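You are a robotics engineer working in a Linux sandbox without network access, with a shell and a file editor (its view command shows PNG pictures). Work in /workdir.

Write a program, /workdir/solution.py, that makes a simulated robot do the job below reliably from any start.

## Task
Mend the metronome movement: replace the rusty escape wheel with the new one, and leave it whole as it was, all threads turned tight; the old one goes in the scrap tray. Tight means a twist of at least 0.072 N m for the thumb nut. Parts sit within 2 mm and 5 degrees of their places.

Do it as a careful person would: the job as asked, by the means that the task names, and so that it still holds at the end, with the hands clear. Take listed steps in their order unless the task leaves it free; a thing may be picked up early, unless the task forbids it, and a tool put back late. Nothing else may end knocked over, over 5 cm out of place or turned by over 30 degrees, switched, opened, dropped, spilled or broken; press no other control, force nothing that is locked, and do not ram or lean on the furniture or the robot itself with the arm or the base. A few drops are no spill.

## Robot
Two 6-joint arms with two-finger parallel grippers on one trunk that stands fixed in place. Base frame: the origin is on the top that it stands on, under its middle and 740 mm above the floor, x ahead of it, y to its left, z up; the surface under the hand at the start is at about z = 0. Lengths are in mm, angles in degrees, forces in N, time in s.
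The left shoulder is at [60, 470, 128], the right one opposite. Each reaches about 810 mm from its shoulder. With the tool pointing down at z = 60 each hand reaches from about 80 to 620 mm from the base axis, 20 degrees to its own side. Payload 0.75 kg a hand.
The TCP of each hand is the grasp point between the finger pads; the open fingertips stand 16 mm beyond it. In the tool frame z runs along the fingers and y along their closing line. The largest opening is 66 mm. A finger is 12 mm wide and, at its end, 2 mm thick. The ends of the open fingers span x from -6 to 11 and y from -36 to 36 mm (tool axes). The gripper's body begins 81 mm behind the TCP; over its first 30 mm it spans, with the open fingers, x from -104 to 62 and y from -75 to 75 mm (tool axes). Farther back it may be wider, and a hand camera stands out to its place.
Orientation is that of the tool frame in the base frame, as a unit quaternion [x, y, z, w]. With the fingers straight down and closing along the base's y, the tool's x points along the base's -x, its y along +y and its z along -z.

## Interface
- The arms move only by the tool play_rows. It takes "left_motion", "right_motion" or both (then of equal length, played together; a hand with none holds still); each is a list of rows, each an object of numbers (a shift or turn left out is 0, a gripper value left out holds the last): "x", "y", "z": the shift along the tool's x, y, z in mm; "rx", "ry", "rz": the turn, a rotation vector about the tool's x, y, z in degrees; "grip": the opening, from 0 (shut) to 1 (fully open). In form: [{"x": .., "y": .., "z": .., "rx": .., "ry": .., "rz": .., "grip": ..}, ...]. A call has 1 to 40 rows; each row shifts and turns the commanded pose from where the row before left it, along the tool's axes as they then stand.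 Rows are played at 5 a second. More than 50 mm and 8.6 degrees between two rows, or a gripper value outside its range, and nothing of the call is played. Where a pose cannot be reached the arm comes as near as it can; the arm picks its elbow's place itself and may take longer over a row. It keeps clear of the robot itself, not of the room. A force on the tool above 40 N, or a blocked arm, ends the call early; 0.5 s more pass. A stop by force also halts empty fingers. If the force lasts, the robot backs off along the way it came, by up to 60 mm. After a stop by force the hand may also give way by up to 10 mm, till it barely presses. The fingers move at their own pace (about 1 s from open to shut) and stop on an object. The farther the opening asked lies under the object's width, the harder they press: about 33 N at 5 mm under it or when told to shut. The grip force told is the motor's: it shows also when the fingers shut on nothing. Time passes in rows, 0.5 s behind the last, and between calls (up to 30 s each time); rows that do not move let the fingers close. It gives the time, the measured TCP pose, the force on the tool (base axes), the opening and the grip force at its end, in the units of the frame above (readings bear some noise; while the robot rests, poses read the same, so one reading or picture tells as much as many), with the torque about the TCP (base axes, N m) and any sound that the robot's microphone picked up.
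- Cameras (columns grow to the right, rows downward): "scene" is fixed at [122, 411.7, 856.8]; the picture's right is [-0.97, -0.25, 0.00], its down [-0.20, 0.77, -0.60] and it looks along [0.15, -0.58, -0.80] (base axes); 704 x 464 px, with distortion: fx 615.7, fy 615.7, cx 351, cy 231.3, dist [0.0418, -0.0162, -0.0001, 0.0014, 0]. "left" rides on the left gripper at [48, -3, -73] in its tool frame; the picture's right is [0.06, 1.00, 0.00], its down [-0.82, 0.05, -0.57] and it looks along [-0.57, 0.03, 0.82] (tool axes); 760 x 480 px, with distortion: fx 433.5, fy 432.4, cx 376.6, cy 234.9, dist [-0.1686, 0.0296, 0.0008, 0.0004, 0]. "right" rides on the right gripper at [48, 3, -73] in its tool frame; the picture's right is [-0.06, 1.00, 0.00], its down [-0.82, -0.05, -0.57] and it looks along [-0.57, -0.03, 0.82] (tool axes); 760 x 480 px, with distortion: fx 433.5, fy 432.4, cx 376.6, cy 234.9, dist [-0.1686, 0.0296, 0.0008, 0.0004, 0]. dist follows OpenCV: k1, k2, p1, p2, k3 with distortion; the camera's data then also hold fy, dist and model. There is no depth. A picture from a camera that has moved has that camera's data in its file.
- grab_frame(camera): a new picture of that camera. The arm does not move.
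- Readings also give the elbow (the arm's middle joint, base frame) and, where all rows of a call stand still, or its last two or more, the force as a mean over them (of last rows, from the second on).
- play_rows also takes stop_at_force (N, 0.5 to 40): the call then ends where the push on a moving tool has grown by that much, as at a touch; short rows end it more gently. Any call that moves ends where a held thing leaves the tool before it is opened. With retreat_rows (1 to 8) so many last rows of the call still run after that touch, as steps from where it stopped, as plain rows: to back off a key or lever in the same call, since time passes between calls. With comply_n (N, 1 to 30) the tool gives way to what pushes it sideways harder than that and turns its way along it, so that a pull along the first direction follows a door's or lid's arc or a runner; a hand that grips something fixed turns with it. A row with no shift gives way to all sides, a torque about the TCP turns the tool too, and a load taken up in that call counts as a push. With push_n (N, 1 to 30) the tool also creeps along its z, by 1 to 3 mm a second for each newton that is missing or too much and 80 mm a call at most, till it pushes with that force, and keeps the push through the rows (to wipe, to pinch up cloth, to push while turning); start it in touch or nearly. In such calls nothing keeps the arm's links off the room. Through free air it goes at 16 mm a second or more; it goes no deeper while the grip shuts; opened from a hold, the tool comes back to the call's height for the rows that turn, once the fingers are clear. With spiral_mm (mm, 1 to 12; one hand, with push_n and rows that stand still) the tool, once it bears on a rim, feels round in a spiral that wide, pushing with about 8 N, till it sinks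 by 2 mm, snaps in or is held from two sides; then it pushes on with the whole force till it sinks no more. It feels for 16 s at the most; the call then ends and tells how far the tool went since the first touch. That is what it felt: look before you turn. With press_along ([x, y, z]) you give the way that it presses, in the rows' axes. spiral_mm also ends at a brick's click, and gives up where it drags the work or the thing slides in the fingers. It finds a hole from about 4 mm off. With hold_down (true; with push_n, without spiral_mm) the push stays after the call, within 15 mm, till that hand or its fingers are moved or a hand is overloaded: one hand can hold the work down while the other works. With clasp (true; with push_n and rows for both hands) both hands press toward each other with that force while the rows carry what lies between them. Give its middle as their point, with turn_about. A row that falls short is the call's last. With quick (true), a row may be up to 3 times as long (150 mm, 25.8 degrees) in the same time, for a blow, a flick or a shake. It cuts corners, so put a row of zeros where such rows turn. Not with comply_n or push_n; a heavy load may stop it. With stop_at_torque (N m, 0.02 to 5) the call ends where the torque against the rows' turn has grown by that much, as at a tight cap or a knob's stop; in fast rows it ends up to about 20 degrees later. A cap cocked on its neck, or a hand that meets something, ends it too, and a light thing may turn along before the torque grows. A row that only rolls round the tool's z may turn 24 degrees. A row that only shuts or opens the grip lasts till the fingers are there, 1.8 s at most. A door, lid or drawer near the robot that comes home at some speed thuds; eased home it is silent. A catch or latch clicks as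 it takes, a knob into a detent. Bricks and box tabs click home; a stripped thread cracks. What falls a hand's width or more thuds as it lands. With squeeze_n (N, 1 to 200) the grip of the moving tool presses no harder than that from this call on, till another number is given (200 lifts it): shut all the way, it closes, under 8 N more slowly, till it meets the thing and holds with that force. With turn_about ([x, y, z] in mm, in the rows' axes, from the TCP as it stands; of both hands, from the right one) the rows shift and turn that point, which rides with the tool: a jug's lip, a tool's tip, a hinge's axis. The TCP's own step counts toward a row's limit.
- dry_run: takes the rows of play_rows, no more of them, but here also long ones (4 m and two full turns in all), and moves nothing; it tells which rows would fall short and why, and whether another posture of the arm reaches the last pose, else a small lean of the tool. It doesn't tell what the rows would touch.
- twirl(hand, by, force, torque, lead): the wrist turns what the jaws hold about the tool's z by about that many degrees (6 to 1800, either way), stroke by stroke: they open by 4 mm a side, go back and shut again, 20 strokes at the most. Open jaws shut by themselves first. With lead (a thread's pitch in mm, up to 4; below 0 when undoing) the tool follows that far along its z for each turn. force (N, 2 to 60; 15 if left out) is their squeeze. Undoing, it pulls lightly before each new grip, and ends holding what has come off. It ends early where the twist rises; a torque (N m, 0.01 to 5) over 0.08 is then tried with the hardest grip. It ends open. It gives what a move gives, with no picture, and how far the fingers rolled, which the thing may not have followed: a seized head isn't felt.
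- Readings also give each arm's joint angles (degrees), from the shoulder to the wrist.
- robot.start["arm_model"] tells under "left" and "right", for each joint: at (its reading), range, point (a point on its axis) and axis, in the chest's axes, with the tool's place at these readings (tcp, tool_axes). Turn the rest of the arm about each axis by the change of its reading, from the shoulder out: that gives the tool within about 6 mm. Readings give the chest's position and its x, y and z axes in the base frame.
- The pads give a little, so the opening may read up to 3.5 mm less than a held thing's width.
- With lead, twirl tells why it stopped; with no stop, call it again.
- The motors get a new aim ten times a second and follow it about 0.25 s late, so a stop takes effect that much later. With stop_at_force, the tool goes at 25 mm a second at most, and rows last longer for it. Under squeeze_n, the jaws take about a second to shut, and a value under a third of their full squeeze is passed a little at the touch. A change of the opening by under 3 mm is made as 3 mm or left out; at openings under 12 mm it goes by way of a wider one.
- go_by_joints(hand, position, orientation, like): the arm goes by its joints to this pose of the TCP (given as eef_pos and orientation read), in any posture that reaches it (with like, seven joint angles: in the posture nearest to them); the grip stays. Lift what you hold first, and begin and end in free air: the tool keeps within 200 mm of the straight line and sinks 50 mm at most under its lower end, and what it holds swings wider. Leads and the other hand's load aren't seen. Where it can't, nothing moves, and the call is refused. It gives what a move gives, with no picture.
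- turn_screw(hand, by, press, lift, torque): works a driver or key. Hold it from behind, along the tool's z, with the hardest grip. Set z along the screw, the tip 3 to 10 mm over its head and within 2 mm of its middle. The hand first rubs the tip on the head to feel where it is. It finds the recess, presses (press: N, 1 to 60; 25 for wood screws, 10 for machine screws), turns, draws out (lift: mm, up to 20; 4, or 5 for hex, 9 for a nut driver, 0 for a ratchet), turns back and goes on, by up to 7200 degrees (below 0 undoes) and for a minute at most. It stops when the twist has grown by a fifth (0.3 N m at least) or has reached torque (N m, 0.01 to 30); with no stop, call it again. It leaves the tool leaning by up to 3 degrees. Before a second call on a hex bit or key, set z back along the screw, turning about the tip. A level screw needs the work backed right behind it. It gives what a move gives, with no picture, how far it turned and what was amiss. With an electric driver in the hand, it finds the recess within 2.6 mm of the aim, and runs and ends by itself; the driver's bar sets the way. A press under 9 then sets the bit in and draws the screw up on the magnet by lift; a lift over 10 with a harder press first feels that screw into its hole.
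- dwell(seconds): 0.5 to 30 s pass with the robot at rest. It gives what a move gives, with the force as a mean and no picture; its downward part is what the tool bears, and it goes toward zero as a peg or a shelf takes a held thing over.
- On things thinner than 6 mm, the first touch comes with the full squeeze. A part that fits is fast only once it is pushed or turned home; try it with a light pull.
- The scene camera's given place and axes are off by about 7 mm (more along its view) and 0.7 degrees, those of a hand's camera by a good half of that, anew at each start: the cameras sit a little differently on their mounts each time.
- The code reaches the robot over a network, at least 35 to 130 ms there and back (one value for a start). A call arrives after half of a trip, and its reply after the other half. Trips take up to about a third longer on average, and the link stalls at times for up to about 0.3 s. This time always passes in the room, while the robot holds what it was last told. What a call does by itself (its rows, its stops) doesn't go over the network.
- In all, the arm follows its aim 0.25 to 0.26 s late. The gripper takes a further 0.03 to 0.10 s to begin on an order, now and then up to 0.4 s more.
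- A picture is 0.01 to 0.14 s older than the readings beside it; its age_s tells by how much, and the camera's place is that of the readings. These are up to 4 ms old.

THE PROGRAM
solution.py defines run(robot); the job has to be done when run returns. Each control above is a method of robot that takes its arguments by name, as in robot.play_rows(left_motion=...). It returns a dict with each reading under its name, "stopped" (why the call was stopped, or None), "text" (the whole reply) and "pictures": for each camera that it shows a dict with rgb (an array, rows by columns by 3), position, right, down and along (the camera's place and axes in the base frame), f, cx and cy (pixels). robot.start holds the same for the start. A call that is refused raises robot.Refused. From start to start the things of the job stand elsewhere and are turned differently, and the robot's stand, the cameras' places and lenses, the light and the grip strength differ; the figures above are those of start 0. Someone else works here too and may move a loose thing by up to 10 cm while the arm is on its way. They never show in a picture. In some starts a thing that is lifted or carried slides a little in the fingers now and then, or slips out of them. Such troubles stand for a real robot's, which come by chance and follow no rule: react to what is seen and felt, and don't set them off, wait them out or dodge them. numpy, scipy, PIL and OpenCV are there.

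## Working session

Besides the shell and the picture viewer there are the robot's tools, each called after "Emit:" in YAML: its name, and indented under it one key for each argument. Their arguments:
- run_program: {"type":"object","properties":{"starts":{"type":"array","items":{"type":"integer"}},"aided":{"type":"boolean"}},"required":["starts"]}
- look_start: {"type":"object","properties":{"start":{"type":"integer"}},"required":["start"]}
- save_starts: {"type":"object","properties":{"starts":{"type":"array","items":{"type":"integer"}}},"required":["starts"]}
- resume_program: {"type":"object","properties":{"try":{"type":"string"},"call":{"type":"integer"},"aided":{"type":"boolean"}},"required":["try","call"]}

Start 0 reads:
t: 0.0
left_eef_pos: [346.6, 64.6, 226.4]
left_orientation: [0.003, 1.0, 0.008, -0.005]
left_contact_force: [-1.0, 1.5, -1.7]
left_ft_torque: [0.04, -0.04, -0.01]
left_grip_width: 65.9
left_grip_force: 0.0
left_joint angles: [54.7, 32.1, 0.0, 43.3, 0.0, 105.7, 54.4]
left_elbow: [180.9, 299.3, 351.0]
right_eef_pos: [339.7, -241.9, 228.9]
right_orientation: [-0.002, 1.0, -0.003, -0.006]
right_contact_force: [0.0, -0.1, -0.4]
right_ft_torque: [0.03, -0.01, 0.0]
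right_grip_width: 65.9
right_grip_force: 0.1
right_joint angles: [39.1, 0.8, 0.0, 88.9, 0.2, 91.1, 38.8]
right_elbow: [109.0, -430.0, 426.9]
chest position: [-0.1, -0.1, 128.0]
chest axes: [[1.0, 0.0, 0.0], [0.0, 1.0, 0.0], [0.0, 0.0, 1.0]]
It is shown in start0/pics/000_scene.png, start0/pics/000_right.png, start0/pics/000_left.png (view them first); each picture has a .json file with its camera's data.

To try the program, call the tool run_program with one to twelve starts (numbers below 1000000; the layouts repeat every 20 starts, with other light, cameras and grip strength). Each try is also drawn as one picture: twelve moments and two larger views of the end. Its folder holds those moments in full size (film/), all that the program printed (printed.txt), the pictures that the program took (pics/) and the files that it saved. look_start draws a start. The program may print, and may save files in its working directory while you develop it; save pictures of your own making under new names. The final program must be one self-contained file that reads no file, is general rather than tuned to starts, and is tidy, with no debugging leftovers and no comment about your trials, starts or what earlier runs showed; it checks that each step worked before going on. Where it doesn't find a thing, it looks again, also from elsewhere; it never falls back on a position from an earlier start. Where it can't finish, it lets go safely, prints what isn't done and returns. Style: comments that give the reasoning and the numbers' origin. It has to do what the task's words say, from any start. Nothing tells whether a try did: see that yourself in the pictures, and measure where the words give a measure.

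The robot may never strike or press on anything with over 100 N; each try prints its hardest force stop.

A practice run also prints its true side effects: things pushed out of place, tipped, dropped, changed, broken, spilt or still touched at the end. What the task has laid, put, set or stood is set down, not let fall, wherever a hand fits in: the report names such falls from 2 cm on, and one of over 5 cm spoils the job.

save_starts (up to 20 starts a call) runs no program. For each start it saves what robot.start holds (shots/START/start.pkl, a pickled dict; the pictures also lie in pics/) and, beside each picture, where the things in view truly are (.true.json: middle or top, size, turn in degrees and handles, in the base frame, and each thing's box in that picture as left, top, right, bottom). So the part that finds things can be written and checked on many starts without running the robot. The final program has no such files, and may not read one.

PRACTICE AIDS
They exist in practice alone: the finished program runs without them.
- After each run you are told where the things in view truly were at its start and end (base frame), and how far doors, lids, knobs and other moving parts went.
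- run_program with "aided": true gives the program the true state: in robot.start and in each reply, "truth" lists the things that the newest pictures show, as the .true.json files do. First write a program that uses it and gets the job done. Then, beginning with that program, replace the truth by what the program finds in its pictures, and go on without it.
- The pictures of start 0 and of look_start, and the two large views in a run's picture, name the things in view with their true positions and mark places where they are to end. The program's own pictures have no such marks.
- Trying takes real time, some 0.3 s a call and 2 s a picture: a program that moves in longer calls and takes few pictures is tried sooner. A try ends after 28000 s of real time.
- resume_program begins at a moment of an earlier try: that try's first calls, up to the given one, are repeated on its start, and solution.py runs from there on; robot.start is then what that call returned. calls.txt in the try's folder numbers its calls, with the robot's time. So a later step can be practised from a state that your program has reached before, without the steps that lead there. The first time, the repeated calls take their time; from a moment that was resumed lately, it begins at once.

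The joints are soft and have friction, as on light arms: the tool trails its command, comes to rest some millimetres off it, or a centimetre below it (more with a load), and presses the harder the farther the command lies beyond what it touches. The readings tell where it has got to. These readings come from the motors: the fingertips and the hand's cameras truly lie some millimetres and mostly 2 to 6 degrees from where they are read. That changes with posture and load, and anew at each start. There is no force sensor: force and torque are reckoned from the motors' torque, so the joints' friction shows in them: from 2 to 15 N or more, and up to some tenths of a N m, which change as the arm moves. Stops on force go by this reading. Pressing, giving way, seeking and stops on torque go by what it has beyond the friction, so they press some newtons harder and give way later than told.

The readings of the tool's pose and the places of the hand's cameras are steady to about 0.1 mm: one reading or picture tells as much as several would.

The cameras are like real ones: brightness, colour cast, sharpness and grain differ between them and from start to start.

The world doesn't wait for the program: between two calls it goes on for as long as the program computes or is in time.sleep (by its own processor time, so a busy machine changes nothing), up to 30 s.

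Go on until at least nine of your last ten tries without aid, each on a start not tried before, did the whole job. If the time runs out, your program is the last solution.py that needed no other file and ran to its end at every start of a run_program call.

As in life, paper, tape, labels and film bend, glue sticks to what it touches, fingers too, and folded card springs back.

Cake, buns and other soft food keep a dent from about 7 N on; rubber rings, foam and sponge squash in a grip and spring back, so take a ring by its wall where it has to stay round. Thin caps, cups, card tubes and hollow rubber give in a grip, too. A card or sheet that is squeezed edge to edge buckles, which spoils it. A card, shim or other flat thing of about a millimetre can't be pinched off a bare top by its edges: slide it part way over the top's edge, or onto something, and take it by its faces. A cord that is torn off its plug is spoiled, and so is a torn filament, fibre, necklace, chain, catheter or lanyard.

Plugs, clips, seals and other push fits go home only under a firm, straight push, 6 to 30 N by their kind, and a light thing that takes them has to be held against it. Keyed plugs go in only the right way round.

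```bash
cd /workdir; ls -laR . | head -50; cat start0/pics/*.json; nproc; free -g; python3 -V; pip list 2>/dev/null
```

```text
.:
total 16
drwxr-xr-x  4 agent agent 4096 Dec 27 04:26 .
drwxr-xr-x 22 root  root  4096 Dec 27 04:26 ..
drwxr-xr-x  2 agent agent 4096 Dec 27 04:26 pics
drwxr-xr-x  3 agent agent 4096 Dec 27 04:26 start0

./pics:
total 8
drwxr-xr-x 2 agent agent 4096 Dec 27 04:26 .
drwxr-xr-x 4 agent agent 4096 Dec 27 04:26 ..

./start0:
total 12
drwxr-xr-x 3 agent agent 4096 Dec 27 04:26 .
drwxr-xr-x 4 agent agent 4096 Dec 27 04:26 ..
drwxr-xr-x 2 agent agent 4096 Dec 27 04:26 pics

./start0/pics:
total 1428
drwxr-xr-x 2 agent agent   4096 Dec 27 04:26 .
drwxr-xr-x 3 agent agent   4096 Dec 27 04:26 ..
-rw-r--r-- 1 agent agent    272 Jan  1  1970 000_left.json
-rw-r--r-- 1 agent agent 465999 Jan  1  1970 000_left.png
-rw-r--r-- 1 agent agent    274 Jan  1  1970 000_right.json
-rw-r--r-- 1 agent agent 533394 Jan  1  1970 000_right.png
-rw-r--r-- 1 agent agent    274 Jan  1  1970 000_scene.json
-rw-r--r-- 1 agent agent 434188 Jan  1  1970 000_scene.png
{"position": [299.2, 60.2, 299.6], "right": [-0.0546, 0.9984, 0.0142], "down": [0.8231, 0.0369, 0.5665], "along": [0.5651, 0.0425, -0.8239], "f": 433.5, "cx": 376.6, "cy": 234.9, "fy": 432.4, "dist": [-0.1686, 0.0296, 0.0008, 0.0004, 0], "model": "radial", "age_s": 0.029}{"position": [292.9, -238.8, 303.0], "right": [0.056, 0.9984, -0.008], "down": [0.8244, -0.0417, 0.5645], "along": [0.5632, -0.0382, -0.8254], "f": 433.5, "cx": 376.6, "cy": 234.9, "fy": 432.4, "dist": [-0.1686, 0.0296, 0.0008, 0.0004, 0], "model": "radial", "age_s": 0.041}{"position": [122.0, 411.7, 856.8], "right": [-0.9678, -0.2515, 0.0], "down": [-0.2008, 0.7724, -0.6025], "along": [0.1516, -0.5831, -0.7981], "f": 615.7, "cx": 351.0, "cy": 231.3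, "fy": 615.7, "dist": [0.0418, -0.0162, -0.0001, 0.0014, 0], "model": "radial", "age_s": 0.03}2
               total        used        free      shared  buff/cache   available
Mem:               3           0           3           0           0           3
Swap:              0           0           0
Python 3.13.15
```

View /workdir/start0/pics/000_scene.png

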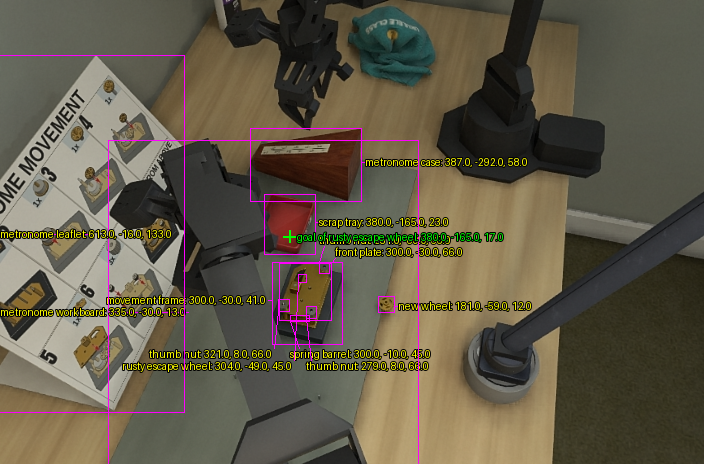

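View /workdir/start0/pics/000_right.png

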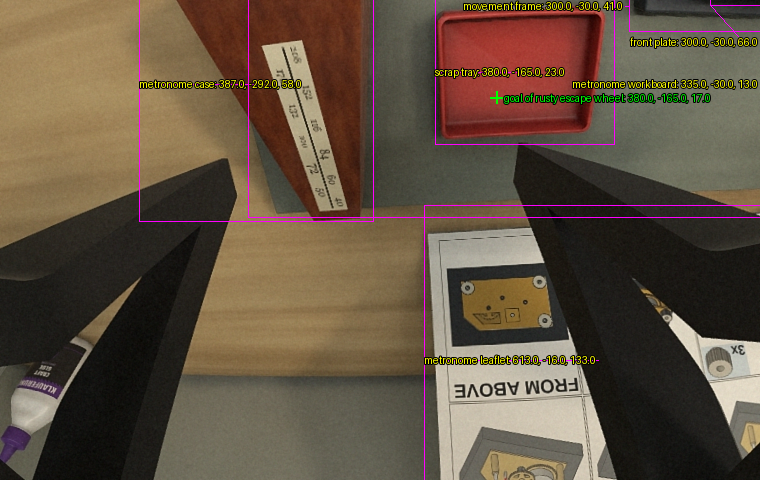

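View /workdir/start0/pics/000_left.png

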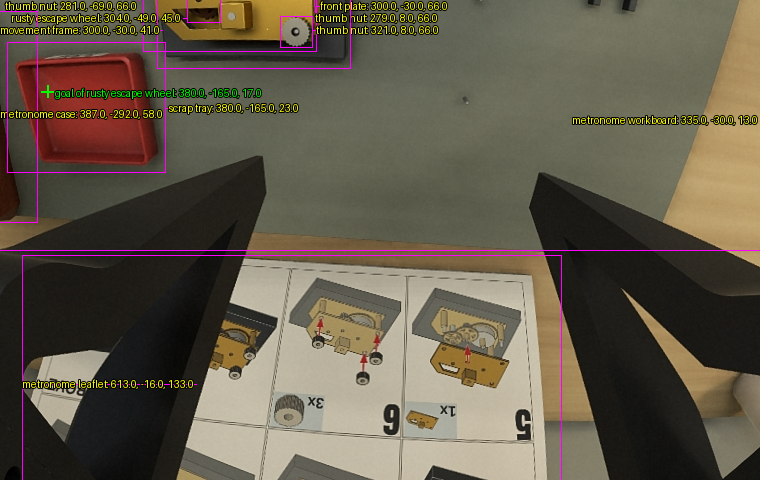

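Emit:
save_starts:
  starts: [0,1,2,3,4,5,6,7,8,9,10,11,12,13,14,15,16,17,18,19]

```text
shots/0: start.pkl, pics/000_scene.true.json, pics/000_right.true.json, pics/000_left.true.json
shots/1: start.pkl, pics/000_scene.true.json, pics/000_right.true.json, pics/000_left.true.json
shots/2: start.pkl, pics/000_scene.true.json, pics/000_right.true.json, pics/000_left.true.json
shots/3: start.pkl, pics/000_scene.true.json, pics/000_right.true.json, pics/000_left.true.json
shots/4: start.pkl, pics/000_scene.true.json, pics/000_right.true.json, pics/000_left.true.json
shots/5: start.pkl, pics/000_scene.true.json, pics/000_right.true.json, pics/000_left.true.json
shots/6: start.pkl, pics/000_scene.true.json, pics/000_right.true.json, pics/000_left.true.json
shots/7: start.pkl, pics/000_scene.true.json, pics/000_right.true.json, pics/000_left.true.json
shots/8: start.pkl, pics/000_scene.true.json, pics/000_right.true.json, pics/000_left.true.json
shots/9: start.pkl, pics/000_scene.true.json, pics/000_right.true.json, pics/000_left.true.json
shots/10: start.pkl, pics/000_scene.true.json, pics/000_right.true.json, pics/000_left.true.json
shots/11: start.pkl, pics/000_scene.true.json, pics/000_right.true.json, pics/000_left.true.json
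shots/12: start.pkl, pics/000_scene.true.json, pics/000_right.true.json, pics/000_left.true.json
shots/13: start.pkl, pics/000_scene.true.json, pics/000_right.true.json, pics/000_left.true.json
shots/14: start.pkl, pics/000_scene.true.json, pics/000_right.true.json, pics/000_left.true.json
shots/15: start.pkl, pics/000_scene.true.json, pics/000_right.true.json, pics/000_left.true.json
shots/16: start.pkl, pics/000_scene.true.json, pics/000_right.true.json, pics/000_left.true.json
shots/17: start.pkl, pics/000_scene.true.json, pics/000_right.true.json, pics/000_left.true.json
shots/18: start.pkl, pics/000_scene.true.json, pics/000_right.true.json, pics/000_left.true.json
shots/19: start.pkl, pics/000_scene.true.json, pics/000_right.true.json, pics/000_left.true.json
```

```bash
cd /workdir; ls -R shots | head -30; python3 -c "
import numpy,scipy,PIL,cv2;print(numpy.__version__,scipy.__version__,PIL.__version__,cv2.__version__)"; python3 -c "import matplotlib; print(matplotlib.__version__)"; cat shots/0/pics/*scene*.true.json
```

```text
shots:
0
1
10
11
12
13
14
15
16
17
18
19
2
3
4
5
6
7
8
9

shots/0:
pics
start.pkl

shots/0/pics:
000_left.json
000_left.png
000_left.true.json
2.3.5 1.16.1 12.3.0 4.12.0
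{"time_s": 0.0, "things": [{"name": "spring barrel", "centre": [300.0, -10.0, 45.0], "size": [38.0, 36.0, 24.0], "yaw": -90.0, "tilt": 0, "foot_top_z": [33.0, 57.0], "box": [290, 315, 309, 321]}, {"name": "new wheel", "centre": [181.0, -59.0, 12.0], "size": [23.0, 22.0, 24.0], "yaw": -10.0, "tilt": 0, "foot_top_z": [0.0, 24.0], "box": [378, 296, 394, 312]}, {"name": "front plate", "centre": [300.0, -30.0, 66.0], "size": [91.0, 54.0, 16.0], "yaw": -90.0, "tilt": 0, "foot_top_z": [58.0, 75.0], "box": [279, 263, 331, 320]}, {"name": "thumb nut", "centre": [279.0, 8.0, 66.0], "size": [15.0, 15.0, 11.0], "yaw": -90.0, "tilt": 0, "foot_top_z": [60.0, 71.0], "box": [306, 306, 316, 318]}, {"name": "thumb nut", "centre": [321.0, 8.0, 66.0], "size": [15.0, 15.0, 11.0], "yaw": -90.0, "tilt": 0, "foot_top_z": [60.0, 71.0], "box": [278, 299, 289, 311]}, {"name": "thumb nut", "centre": [281.0, -69.0, 66.0], "size": [15.0, 15.0, 11.0], "yaw": -90.0, "tilt": 0, "foot_top_z": [60.0, 71.0], "box": [319, 262, 329, 273]}, {"name": "rusty escape wheel", "centre": [304.0, -49.0, 45.0], "size": [23.0, 22.0, 24.0], "yaw": -90.0, "tilt": 0, "foot_top_z": [33.0, 57.0], "box": [298, 274, 306, 282]}, {"name": "scrap tray", "top": [380.0, -165.0, 17.0], "size": [94.0, 74.0], "yaw": -90.0}, {"name": "metronome case", "centre": [387.0, -292.0, 58.0], "size": [195.0, 90.0, 90.0], "yaw": 0.0, "tilt": 0, "foot_top_z": [13.0, 103.0], "box": [250, 128, 361, 201]}, {"name": "scrap tray", "centre": [380.0, -165.0, 23.0], "size": [100.0, 80.0, 20.0], "yaw": -90.0, "tilt": 0, "foot_top_z": [13.0, 33.0], "box": [264, 194, 315, 254]}, {"name": "movement frame", "centre": [300.0, -30.0, 41.0], "size": [120.0, 84.0, 56.0], "yaw": -90.0, "tilt": 0, "foot_top_z": [13.0, 69.0], "box": [272, 262, 342, 344]}, {"name":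 "metronome workboard", "centre": [335.0, -30.0, 13.0], "size": [640.0, 300.0, 25.0], "yaw": -90.0, "tilt": 0, "foot_top_z": [0.0, 25.0], "box": [108, 140, 418, 467]}, {"name": "metronome leaflet", "centre": [613.0, -16.0, 133.0], "size": [420.0, 193.0, 265.0], "yaw": -89.0, "tilt": 0, "foot_top_z": [0.0, 265.0], "box": [-9, 55, 184, 412]}]}Traceback (most recent call last):
  File "<string>", line 1, in <module>
    import matplotlib; print(matplotlib.__version__)
    ^^^^^^^^^^^^^^^^^
ModuleNotFoundError: No module named 'matplotlib'
```

```bash
cd /workdir; cat > show.py <<'E'
import pickle,json,glob
for s in range(20):
    th={}
    for c in ['scene','left','right']:
        for t in json.load(open(f'shots/{s}/pics/000_{c}.true.json'))['things']:
            p=t.get('centre',t.get('top'))
            th[(t['name'],tuple(p))]=t
    st=pickle.load(open(f'shots/{s}/start.pkl','rb'))
    print('==',s,st['left_eef_pos'],st['right_eef_pos'],st['pictures']['scene']['position'])
    for (n,p),t in sorted(th.items()):
        print('   ',n,p,t['size'],t['yaw'],t.get('foot_top_z'))
E
python3 show.py | head -150; python3 -c "
import pickle
st=pickle.load(open('shots/0/start.pkl','rb'))
for k,v in st.items():
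    if k!='pictures': print(k,repr(v))
for k,v in st['pictures'].items(): print(k,{a:(b if a!='rgb' else b.shape) for a,b in v.items()})
"
```

```text
== 0 [346.6, 64.6, 226.4] [339.7, -241.9, 228.9] [122.  411.7 856.8]
    front plate (300.0, -30.0, 66.0) [91.0, 54.0, 16.0] -90.0 [58.0, 75.0]
    metronome case (387.0, -292.0, 58.0) [195.0, 90.0, 90.0] 0.0 [13.0, 103.0]
    metronome leaflet (613.0, -16.0, 133.0) [420.0, 193.0, 265.0] -89.0 [0.0, 265.0]
    metronome workboard (335.0, -30.0, 13.0) [640.0, 300.0, 25.0] -90.0 [0.0, 25.0]
    movement frame (300.0, -30.0, 41.0) [120.0, 84.0, 56.0] -90.0 [13.0, 69.0]
    new wheel (181.0, -59.0, 12.0) [23.0, 22.0, 24.0] -10.0 [0.0, 24.0]
    rusty escape wheel (304.0, -49.0, 45.0) [23.0, 22.0, 24.0] -90.0 [33.0, 57.0]
    scrap tray (380.0, -165.0, 17.0) [94.0, 74.0] -90.0 None
    scrap tray (380.0, -165.0, 23.0) [100.0, 80.0, 20.0] -90.0 [13.0, 33.0]
    spring barrel (300.0, -10.0, 45.0) [38.0, 36.0, 24.0] -90.0 [33.0, 57.0]
    thumb nut (279.0, 8.0, 66.0) [15.0, 15.0, 11.0] -90.0 [60.0, 71.0]
    thumb nut (281.0, -69.0, 66.0) [15.0, 15.0, 11.0] -90.0 [60.0, 71.0]
    thumb nut (321.0, 8.0, 66.0) [15.0, 15.0, 11.0] -90.0 [60.0, 71.0]
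== 1 [361.1, 209.0, 228.1] [336.6, -106.0, 227.3] [ 49.2 808.9 325.6]
    front plate (300.0, 70.0, 66.0) [91.0, 54.0, 16.0] -90.0 [58.0, 75.0]
    metronome case (388.0, -192.0, 58.0) [195.0, 90.0, 90.0] 0.0 [13.0, 103.0]
    metronome leaflet (612.0, 12.0, 133.0) [420.0, 193.0, 265.0] -93.0 [0.0, 265.0]
    metronome workboard (335.0, 70.0, 13.0) [640.0, 300.0, 25.0] -90.0 [0.0, 25.0]
    movement frame (300.0, 70.0, 41.0) [120.0, 84.0, 56.0] -90.0 [13.0, 69.0]
    new wheel (180.0, -83.0, 12.0) [23.0, 22.0, 24.0] 123.0 [0.0, 24.0]
    rusty escape wheel (304.0, 51.0, 45.0) [23.0, 22.0, 24.0] -90.0 [33.0, 57.0]
    scrap tray (380.0, -65.0, 17.0) [94.0, 74.0] -90.0 None
    scrap tray (380.0, -65.0, 23.0) [100.0, 80.0, 20.0] -90.0 [13.0, 33.0]
    spring barrel (300.0, 90.0, 45.0) [38.0, 36.0, 24.0] -90.0 [33.0, 57.0]
    thumb nut (279.0, 108.0, 66.0) [15.0, 15.0, 11.0] -90.0 [60.0, 71.0]
    thumb nut (281.0, 31.0, 66.0) [15.0, 15.0, 11.0] -90.0 [60.0, 71.0]
    thumb nut (321.0, 108.0, 66.0) [15.0, 15.0, 11.0] -90.0 [60.0, 71.0]
== 2 [348.6, 230.8, 253.4] [266.3, -110.4, 286.2] [ 25.6 498.2 819.5]
    front plate (300.0, 70.0, 66.0) [91.0, 54.0, 16.0] -90.0 [58.0, 75.0]
    metronome case (388.0, -192.0, 58.0) [195.0, 90.0, 90.0] 0.0 [13.0, 103.0]
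    metronome leaflet (616.0, 73.0, 133.0) [420.0, 193.0, 265.0] -89.0 [0.0, 265.0]
    metronome workboard (335.0, 70.0, 13.0) [640.0, 300.0, 25.0] -90.0 [0.0, 25.0]
    movement frame (300.0, 70.0, 41.0) [120.0, 84.0, 56.0] -90.0 [13.0, 69.0]
    new wheel (215.0, -92.0, 25.0) [23.0, 22.0, 24.0] 103.0 [13.0, 37.0]
    rusty escape wheel (304.0, 51.0, 45.0) [23.0, 22.0, 24.0] -90.0 [33.0, 57.0]
    scrap tray (385.0, -43.0, 17.0) [94.0, 74.0] -179.0 None
    scrap tray (385.0, -43.0, 23.0) [100.0, 80.0, 20.0] -179.0 [13.0, 33.0]
    spring barrel (300.0, 90.0, 45.0) [38.0, 36.0, 24.0] -90.0 [33.0, 57.0]
    thumb nut (279.0, 108.0, 66.0) [15.0, 15.0, 11.0] -90.0 [60.0, 71.0]
    thumb nut (281.0, 31.0, 66.0) [15.0, 15.0, 11.0] -90.0 [60.0, 71.0]
    thumb nut (321.0, 108.0, 66.0) [15.0, 15.0, 11.0] -90.0 [60.0, 71.0]
== 3 [330.3, 125.3, 271.5] [301.1, -183.5, 256.3] [-237.4  547.5  389.7]
    centre wheel (294.0, 17.0, 45.0) [28.0, 27.0, 24.0] -90.0 [33.0, 57.0]
    front plate (300.0, 20.0, 66.0) [91.0, 54.0, 16.0] -90.0 [58.0, 75.0]
    metronome case (388.0, -242.0, 58.0) [195.0, 90.0, 90.0] 0.0 [13.0, 103.0]
    metronome leaflet (611.0, -73.0, 133.0) [420.0, 193.0, 265.0] -91.0 [0.0, 265.0]
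    metronome workboard (335.0, 20.0, 13.0) [640.0, 300.0, 25.0] -90.0 [0.0, 25.0]
    movement frame (300.0, 20.0, 41.0) [120.0, 84.0, 56.0] -90.0 [13.0, 69.0]
    new wheel (237.0, -83.0, 25.0) [23.0, 22.0, 24.0] -103.0 [13.0, 37.0]
    rusty escape wheel (304.0, 1.0, 45.0) [23.0, 22.0, 24.0] -90.0 [33.0, 57.0]
    scrap tray (380.0, -115.0, 17.0) [94.0, 74.0] -90.0 None
    scrap tray (380.0, -115.0, 23.0) [100.0, 80.0, 20.0] -90.0 [13.0, 33.0]
    spring barrel (300.0, 40.0, 45.0) [38.0, 36.0, 24.0] -90.0 [33.0, 57.0]
    thumb nut (279.0, 58.0, 66.0) [15.0, 15.0, 11.0] -90.0 [60.0, 71.0]
    thumb nut (281.0, -19.0, 66.0) [15.0, 15.0, 11.0] -90.0 [60.0, 71.0]
    thumb nut (321.0, 58.0, 66.0) [15.0, 15.0, 11.0] -90.0 [60.0, 71.0]
== 4 [311.8, 166.3, 228.2] [345.9, -67.3, 226.6] [150.4 694.2 582.9]
    front plate (300.0, 70.0, 66.0) [91.0, 54.0, 16.0] -90.0 [58.0, 75.0]
    metronome case (388.0, -192.0, 58.0) [195.0, 90.0, 90.0] 0.0 [13.0, 103.0]
    metronome leaflet (611.0, 29.0, 133.0) [420.0, 193.0, 265.0] -93.0 [0.0, 265.0]
    metronome workboard (335.0, 70.0, 13.0) [640.0, 300.0, 25.0] -90.0 [0.0, 25.0]
    movement frame (300.0, 70.0, 41.0) [120.0, 84.0, 56.0] -90.0 [13.0, 69.0]
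    new wheel (260.0, -23.0, 25.0) [23.0, 22.0, 24.0] -144.0 [13.0, 37.0]
    rusty escape wheel (304.0, 51.0, 45.0) [23.0, 22.0, 24.0] -90.0 [33.0, 57.0]
    scrap tray (380.0, -65.0, 17.0) [94.0, 74.0] -90.0 None
    scrap tray (380.0, -65.0, 23.0) [100.0, 80.0, 20.0] -90.0 [13.0, 33.0]
    spring barrel (300.0, 90.0, 45.0) [38.0, 36.0, 24.0] -90.0 [33.0, 57.0]
    thumb nut (279.0, 108.0, 66.0) [15.0, 15.0, 11.0] -90.0 [60.0, 71.0]
    thumb nut (281.0, 31.0, 66.0) [15.0, 15.0, 11.0] -90.0 [60.0, 71.0]
    thumb nut (321.0, 108.0, 66.0) [15.0, 15.0, 11.0] -90.0 [60.0, 71.0]
== 5 [317.1, 154.8, 227.9] [335.1, -110.0, 227.1] [-170.2 -606.3  424.3]
    centre wheel (294.0, 67.0, 45.0) [28.0, 27.0, 24.0] -90.0 [33.0, 57.0]
    front plate (300.0, 70.0, 66.0) [91.0, 54.0, 16.0] -90.0 [58.0, 75.0]
    metronome case (388.0, -192.0, 58.0) [195.0, 90.0, 90.0] 0.0 [13.0, 103.0]
    metronome leaflet (608.0, 103.0, 133.0) [420.0, 193.0, 265.0] -92.0 [0.0, 265.0]
    metronome workboard (335.0, 70.0, 13.0) [640.0, 300.0, 25.0] -90.0 [0.0, 25.0]
    movement frame (300.0, 70.0, 41.0) [120.0, 84.0, 56.0] -90.0 [13.0, 69.0]
    new wheel (187.0, -89.0, 25.0) [23.0, 22.0, 24.0] -33.0 [13.0, 37.0]
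    rusty escape wheel (304.0, 51.0, 45.0) [23.0, 22.0, 24.0] -90.0 [33.0, 57.0]
    scrap tray (380.0, -65.0, 17.0) [94.0, 74.0] -90.0 None
    scrap tray (380.0, -65.0, 23.0) [100.0, 80.0, 20.0] -90.0 [13.0, 33.0]
    spring barrel (300.0, 90.0, 45.0) [38.0, 36.0, 24.0] -90.0 [33.0, 57.0]
    thumb nut (279.0, 108.0, 66.0) [15.0, 15.0, 11.0] -90.0 [60.0, 71.0]
    thumb nut (281.0, 31.0, 66.0) [15.0, 15.0, 11.0] -90.0 [60.0, 71.0]
    thumb nut (321.0, 108.0, 66.0) [15.0, 15.0, 11.0] -90.0 [60.0, 71.0]
== 6 [300.6, 186.5, 300.0] [277.4, -79.4, 262.9] [-309.   574.2  416.8]
    centre wheel (294.0, 67.0, 45.0) [28.0, 27.0, 24.0] -90.0 [33.0, 57.0]
    front plate (300.0, 70.0, 66.0) [91.0, 54.0, 16.0] -90.0 [58.0, 75.0]
    metronome case (388.0, -192.0, 58.0) [195.0, 90.0, 90.0] 0.0 [13.0, 103.0]
    metronome leaflet (607.0, 10.0, 133.0) [420.0, 193.0, 265.0] -93.0 [0.0, 265.0]
    metronome workboard (335.0, 70.0, 13.0) [640.0, 300.0, 25.0] -90.0 [0.0, 25.0]
    movement frame (300.0, 70.0, 41.0) [120.0, 84.0, 56.0] -90.0 [13.0, 69.0]
    new wheel (173.0, -85.0, 8.0) [23.0, 22.0, 24.0] -16.0 [-8.0, 24.0]
    rusty escape wheel (304.0, 51.0, 45.0) [23.0, 22.0, 24.0] -90.0 [33.0, 57.0]
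    scrap tray (380.0, -65.0, 17.0) [94.0, 74.0] -90.0 None
    scrap tray (380.0, -65.0, 23.0) [100.0, 80.0, 20.0] -90.0 [13.0, 33.0]
    spring barrel (300.0, 90.0, 45.0) [38.0, 36.0, 24.0] -90.0 [33.0, 57.0]
    thumb nut (279.0, 108.0, 66.0) [15.0, 15.0, 11.0] -90.0 [60.0, 71.0]
    thumb nut (281.0, 31.0, 66.0) [15.0, 15.0, 11.0] -90.0 [60.0, 71.0]
    thumb nut (321.0, 108.0, 66.0) [15.0, 15.0, 11.0] -90.0 [60.0, 71.0]
== 7 [310.5, 168.7, 295.5] [346.7, -65.8, 226.8] [-286.3 -509.4  429.4]
    centre wheel (294.0, 67.0, 45.0) [28.0, 27.0, 24.0] -90.0 [33.0, 57.0]
    front plate (300.0, 70.0, 66.0) [91.0, 54.0, 16.0] -90.0 [58.0, 75.0]
    metronome case (387.0, -192.0, 58.0) [195.0, 90.0, 90.0] 0.0 [13.0, 103.0]
    metronome leaflet (605.0, 94.0, 133.0) [420.0, 193.0, 265.0] -90.0 [0.0, 265.0]
    metronome workboard (335.0, 70.0, 13.0) [640.0, 300.0, 25.0] -90.0 [0.0, 25.0]
    movement frame (300.0, 70.0, 41.0) [120.0, 84.0, 56.0] -90.0 [13.0, 69.0]
    new wheel (201.0, -51.0, 25.0) [23.0, 22.0, 24.0] 117.0 [13.0, 37.0]
    rusty escape wheel (304.0, 51.0, 45.0) [23.0, 22.0, 24.0] -90.0 [33.0, 57.0]
    scrap tray (380.0, -65.0, 17.0) [94.0, 74.0] -90.0 None
    scrap tray (380.0, -65.0, 23.0) [100.0, 80.0, 20.0] -90.0 [13.0, 33.0]
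    spring barrel (300.0, 90.0, 45.0) [38.0, 36.0, 24.0] -90.0 [33.0, 57.0]
    thumb nut (279.0, 108.0, 66.0) [15.0, 15.0, 11.0] -90.0 [60.0, 71.0]
    thumb nut (281.0, 31.0, 66.0) [15.0, 15.0, 11.0] -90.0 [60.0, 71.0]
    thumb nut (321.0, 108.0, 66.0) [15.0, 15.0, 11.0] -90.0 [60.0, 71.0]
== 8 [334.1, 112.4, 266.1] [365.3, -201.0, 228.1] [-280.  -598.3  438. ]
    centre wheel (294.0, 17.0, 45.0) [28.0, 27.0, 24.0] -90.0 [33.0, 57.0]
    front plate (300.0, 20.0, 66.0) [91.0, 54.0, 16.0] -90.0 [58.0, 75.0]
    metronome case (387.0, -242.0, 58.0) [195.0, 90.0, 90.0] 0.0 [13.0, 103.0]
    metronome leaflet (622.0, 27.0, 133.0) [420.0, 193.0, 265.0] -90.0 [0.0, 265.0]
    metronome workboard (335.0, 20.0, 13.0) [640.0, 300.0, 25.0] -90.0 [0.0, 25.0]
    movement frame (300.0, 20.0, 41.0) [120.0, 84.0, 56.0] -90.0 [13.0, 69.0]
    new wheel (203.0, -86.0, 25.0) [23.0, 22.0, 24.0] -29.0 [13.0, 37.0]
    rusty escape wheel (304.0, 1.0, 45.0) [23.0, 22.0, 24.0] -90.0 [33.0, 57.0]
    scrap tray (380.0, -115.0, 17.0) [94.0, 74.0] -90.0 None
    scrap tray (380.0, -115.0, 23.0) [100.0, 80.0, 20.0] -90.0 [13.0, 33.0]
    spring barrel (300.0, 40.0, 45.0) [38.0, 36.0, 24.0] -90.0 [33.0, 57.0]
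    thumb nut (279.0, 58.0, 66.0) [15.0, 15.0, 11.0] -90.0 [60.0, 71.0]
    thumb nut (281.0, -19.0, 66.0) [15.0, 15.0, 11.0] -90.0 [60.0, 71.0]
    thumb nut (321.0, 58.0, 66.0) [15.0, 15.0, 11.0] -90.0 [60.0, 71.0]
== 9 [367.1, 251.4, 228.4] [351.6, -33.8, 226.2] [ -2.9 793.1 326.7]
    centre wheel (294.0, 117.0, 45.0) [28.0, 27.0, 24.0] -90.0 [33.0, 57.0]
    front plate (300.0, 120.0, 66.0) [91.0, 54.0, 16.0] -90.0 [58.0, 75.0]
    metronome case (387.0, -142.0, 58.0) [195.0, 90.0, 90.0] 0.0 [13.0, 103.0]
    metronome leaflet (612.0, 48.0, 133.0) [420.0, 193.0, 265.0] -89.0 [0.0, 265.0]
    metronome workboard (335.0, 120.0, 13.0) [640.0, 300.0, 25.0] -90.0 [0.0, 25.0]
    movement frame (300.0, 120.0, 41.0) [120.0, 84.0, 56.0] -90.0 [13.0, 69.0]
    new wheel (279.0, 31.0, 25.0) [23.0, 22.0, 24.0] 66.0 [13.0, 37.0]
    rusty escape wheel (304.0, 101.0, 45.0) [23.0, 22.0, 24.0] -90.0 [33.0, 57.0]
    scrap tray (364.0, -12.0, 17.0) [94.0, 74.0] 12.0 None
    scrap tray (364.0, -12.0, 23.0) [100.0, 80.0, 20.0] 12.0 [13.0, 33.0]
    spring barrel (300.0, 140.0, 45.0) [38.0, 36.0, 24.0] -90.0 [33.0, 57.0]
    thumb nut (279.0, 158.0, 66.0) [15.0, 15.0, 11.0] -90.0 [60.0, 71.0]
    thumb nut (281.0, 81.0, 66.0) [15.0, 15.0, 11.0] -90.0 [60.0, 71.0]
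    thumb nut (321.0, 158.0, 66.0) [15.0, 15.0, 11.0] -90.0 [60.0, 71.0]
== 10 [328.2, 128.3, 227.5] [314.1, -158.3, 227.6] [-254.8 -560.8  380.3]
    centre wheel (294.0, 17.0, 45.0) [28.0, 27.0, 24.0] -90.0 [33.0, 57.0]
    front plate (300.0, 20.0, 66.0) [91.0, 54.0, 16.0] -90.0 [58.0, 75.0]
    metronome case (388.0, -242.0, 58.0) [195.0, 90.0, 90.0] 0.0 [13.0, 103.0]
stopped None
text 't: 0.0\nleft_eef_pos: [346.6, 64.6, 226.4]\nleft_orientation: [0.003, 1.0, 0.008, -0.005]\nleft_contact_force: [-1.0, 1.5, -1.7]\nleft_ft_torque: [0.04, -0.04, -0.01]\nleft_grip_width: 65.9\nleft_grip_force: 0.0\nleft_joint angles: [54.7, 32.1, 0.0, 43.3, 0.0, 105.7, 54.4]\nleft_elbow: [180.9, 299.3, 351.0]\nright_eef_pos: [339.7, -241.9, 228.9]\nright_orientation: [-0.002, 1.0, -0.003, -0.006]\nright_contact_force: [0.0, -0.1, -0.4]\nright_ft_torque: [0.03, -0.01, 0.0]\nright_grip_width: 65.9\nright_grip_force: 0.1\nright_joint angles: [39.1, 0.8, 0.0, 88.9, 0.2, 91.1, 38.8]\nright_elbow: [109.0, -430.0, 426.9]\nchest position: [-0.1, -0.1, 128.0]\nchest axes: [[1.0, 0.0, 0.0], [0.0, 1.0, 0.0], [0.0, 0.0, 1.0]]'
t 0.0
left_eef_pos [346.6, 64.6, 226.4]
left_orientation [0.003, 1.0, 0.008, -0.005]
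left_contact_force [-1.0, 1.5, -1.7]
left_ft_torque [0.04, -0.04, -0.01]
left_grip_width 65.9
left_grip_force 0.0
left_joint angles [54.7, 32.1, 0.0, 43.3, 0.0, 105.7, 54.4]
left_elbow [180.9, 299.3, 351.0]
right_eef_pos [339.7, -241.9, 228.9]
right_orientation [-0.002, 1.0, -0.003, -0.006]
right_contact_force [0.0, -0.1, -0.4]
right_ft_torque [0.03, -0.01, 0.0]
right_grip_width 65.9
right_grip_force 0.1
right_joint angles [39.1, 0.8, 0.0, 88.9, 0.2, 91.1, 38.8]
right_elbow [109.0, -430.0, 426.9]
chest position [-0.1, -0.1, 128.0]
chest axes [[1.0, 0.0, 0.0], [0.0, 1.0, 0.0], [0.0, 0.0, 1.0]]
arm_model {'left': {'at': [54.72, 32.09, 0.0, 43.32, 0.04, 105.68, 54.4], 'range': [[-175.0, 175.0], [-104.0, 70.0], [0.0, 0.0], [2.0, 178.0], [-175.0, 175.0], [-105.0, 126.0], [-175.0, 175.0]], 'point': [[60.0, 470.0, -48.0], [60.0, 470.0, 0.0], [60.0, 470.0, 0.0], [181.2, 298.7, 222.6], [293.0, 140.7, 273.0], [348.9, 61.7, 298.1], [347.7, 63.3, 193.4]], 'axis': [[0.0, 0.0, -1.0], [0.8163, 0.5776, 0.0], [0.0, 0.0, 0.0], [0.8163, 0.5776, 0.0], [-0.559, 0.79, -0.2519], [0.8164, 0.5775, -0.0007], [0.0115, -0.0151, 0.9998]], 'slides': [False, False, False, False, False, False, False], 'tcp': [346.7, 64.7, 98.4], 'tool_axes': [[-0.9999, 0.0049, 0.0108], [0.005, 0.9999, 0.0151], [-0.0107, 0.0151, -0.9998]]}, 'right': {'at': [39.08, 0.79, 0.0, 88.89, 0.25, 91.13, 38.82], 'range': [[-175.0, 175.0], [-104.0, 70.0], [0.0, 0.0], [2.0, 178.0], [-175.0, 175.0], [-105.0, 126.0], [-175.0, 175.0]], 'point': [[60.0, -470.0, -48.0], [60.0, -470.0, 0.0], [60.0, -470.0, 0.0], [109.4, -429.8, 299.2], [264.7, -303.8, 300.3], [342.3, -240.7, 300.9], [340.9, -241.3, 196.1]], 'axis': [[0.0, 0.0, 1.0], [-0.6304, 0.7762, 0.0], [0.0, 0.0, 0.0], [-0.6304, 0.7762, 0.0], [0.7762, 0.6304, 0.0056], [-0.6305, 0.7762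, 0.0043], [-0.0138, -0.0056, -0.9999]], 'slides': [False, False, False, False, False, False, False], 'tcp': [339.6, -241.8, 101.1], 'tool_axes': [[-0.9999, -0.0038, 0.013], [-0.0039, 1.0, -0.0055], [-0.013, -0.0056, -0.9999]]}}
scene {'position': array([122. , 411.7, 856.8]), 'right': array([-0.9678, -0.2515,  0.    ]), 'down': array([-0.2008,  0.7724, -0.6025]), 'along': array([ 0.1516, -0.5831, -0.7981]), 'f': 615.7, 'cx': 351.0, 'cy': 231.3, 'fy': 615.7, 'dist': array([ 0.0418, -0.0162, -0.0001,  0.0014,  0.    ]), 'model': 'radial', 'age_s': 0.03, 'rgb': (464, 704, 3)}
right {'position': array([ 292.9, -238.8,  303. ]), 'right': array([ 0.056 ,  0.9984, -0.008 ]), 'down': array([ 0.8244, -0.0417,  0.5645]), 'along': array([ 0.5632, -0.0382, -0.8254]), 'f': 433.5, 'cx': 376.6, 'cy': 234.9, 'fy': 432.4, 'dist': array([-0.1686,  0.0296,  0.0008,  0.0004,  0.    ]), 'model': 'radial', 'age_s': 0.041, 'rgb': (480, 760, 3)}
left {'position': array([299.2,  60.2, 299.6]), 'right': array([-0.0546,  0.9984,  0.0142]), 'down': array([0.8231, 0.0369, 0.5665]), 'along': array([ 0.5651,  0.0425, -0.8239]), 'f': 433.5, 'cx': 376.6, 'cy': 234.9, 'fy': 432.4, 'dist': array([-0.1686,  0.0296,  0.0008,  0.0004,  0.    ]), 'model': 'radial', 'age_s': 0.029, 'rgb': (480, 760, 3)}
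```

```bash
cd /workdir; python3 -c "
import cv2,numpy as np
for k in range(2):
    ims=[cv2.imread(f'shots/{s}/pics/000_scene.png') for s in range(k*10,k*10+10)]
    print([i.shape for i in ims])
    ims=[cv2.resize(i,(640,420)) for i in ims]
    for j,i in enumerate(ims): cv2.putText(i,str(k*10+j),(10,30),0,1,(0,0,255),2)
    ims+= [ims[0]*0]*2
    cv2.imwrite(f'pics/m{k}.png',np.vstack([np.hstack(ims[r*3:r*3+3]) for r in range(4)]))
"
```

```text
[(464, 704, 3), (464, 704, 3), (464, 704, 3), (464, 704, 3), (464, 704, 3), (464, 704, 3), (464, 704, 3), (464, 704, 3), (464, 704, 3), (464, 704, 3)]
[(464, 704, 3), (464, 704, 3), (464, 704, 3), (464, 704, 3), (464, 704, 3), (464, 704, 3), (464, 704, 3), (464, 704, 3), (464, 704, 3), (464, 704, 3)]
```

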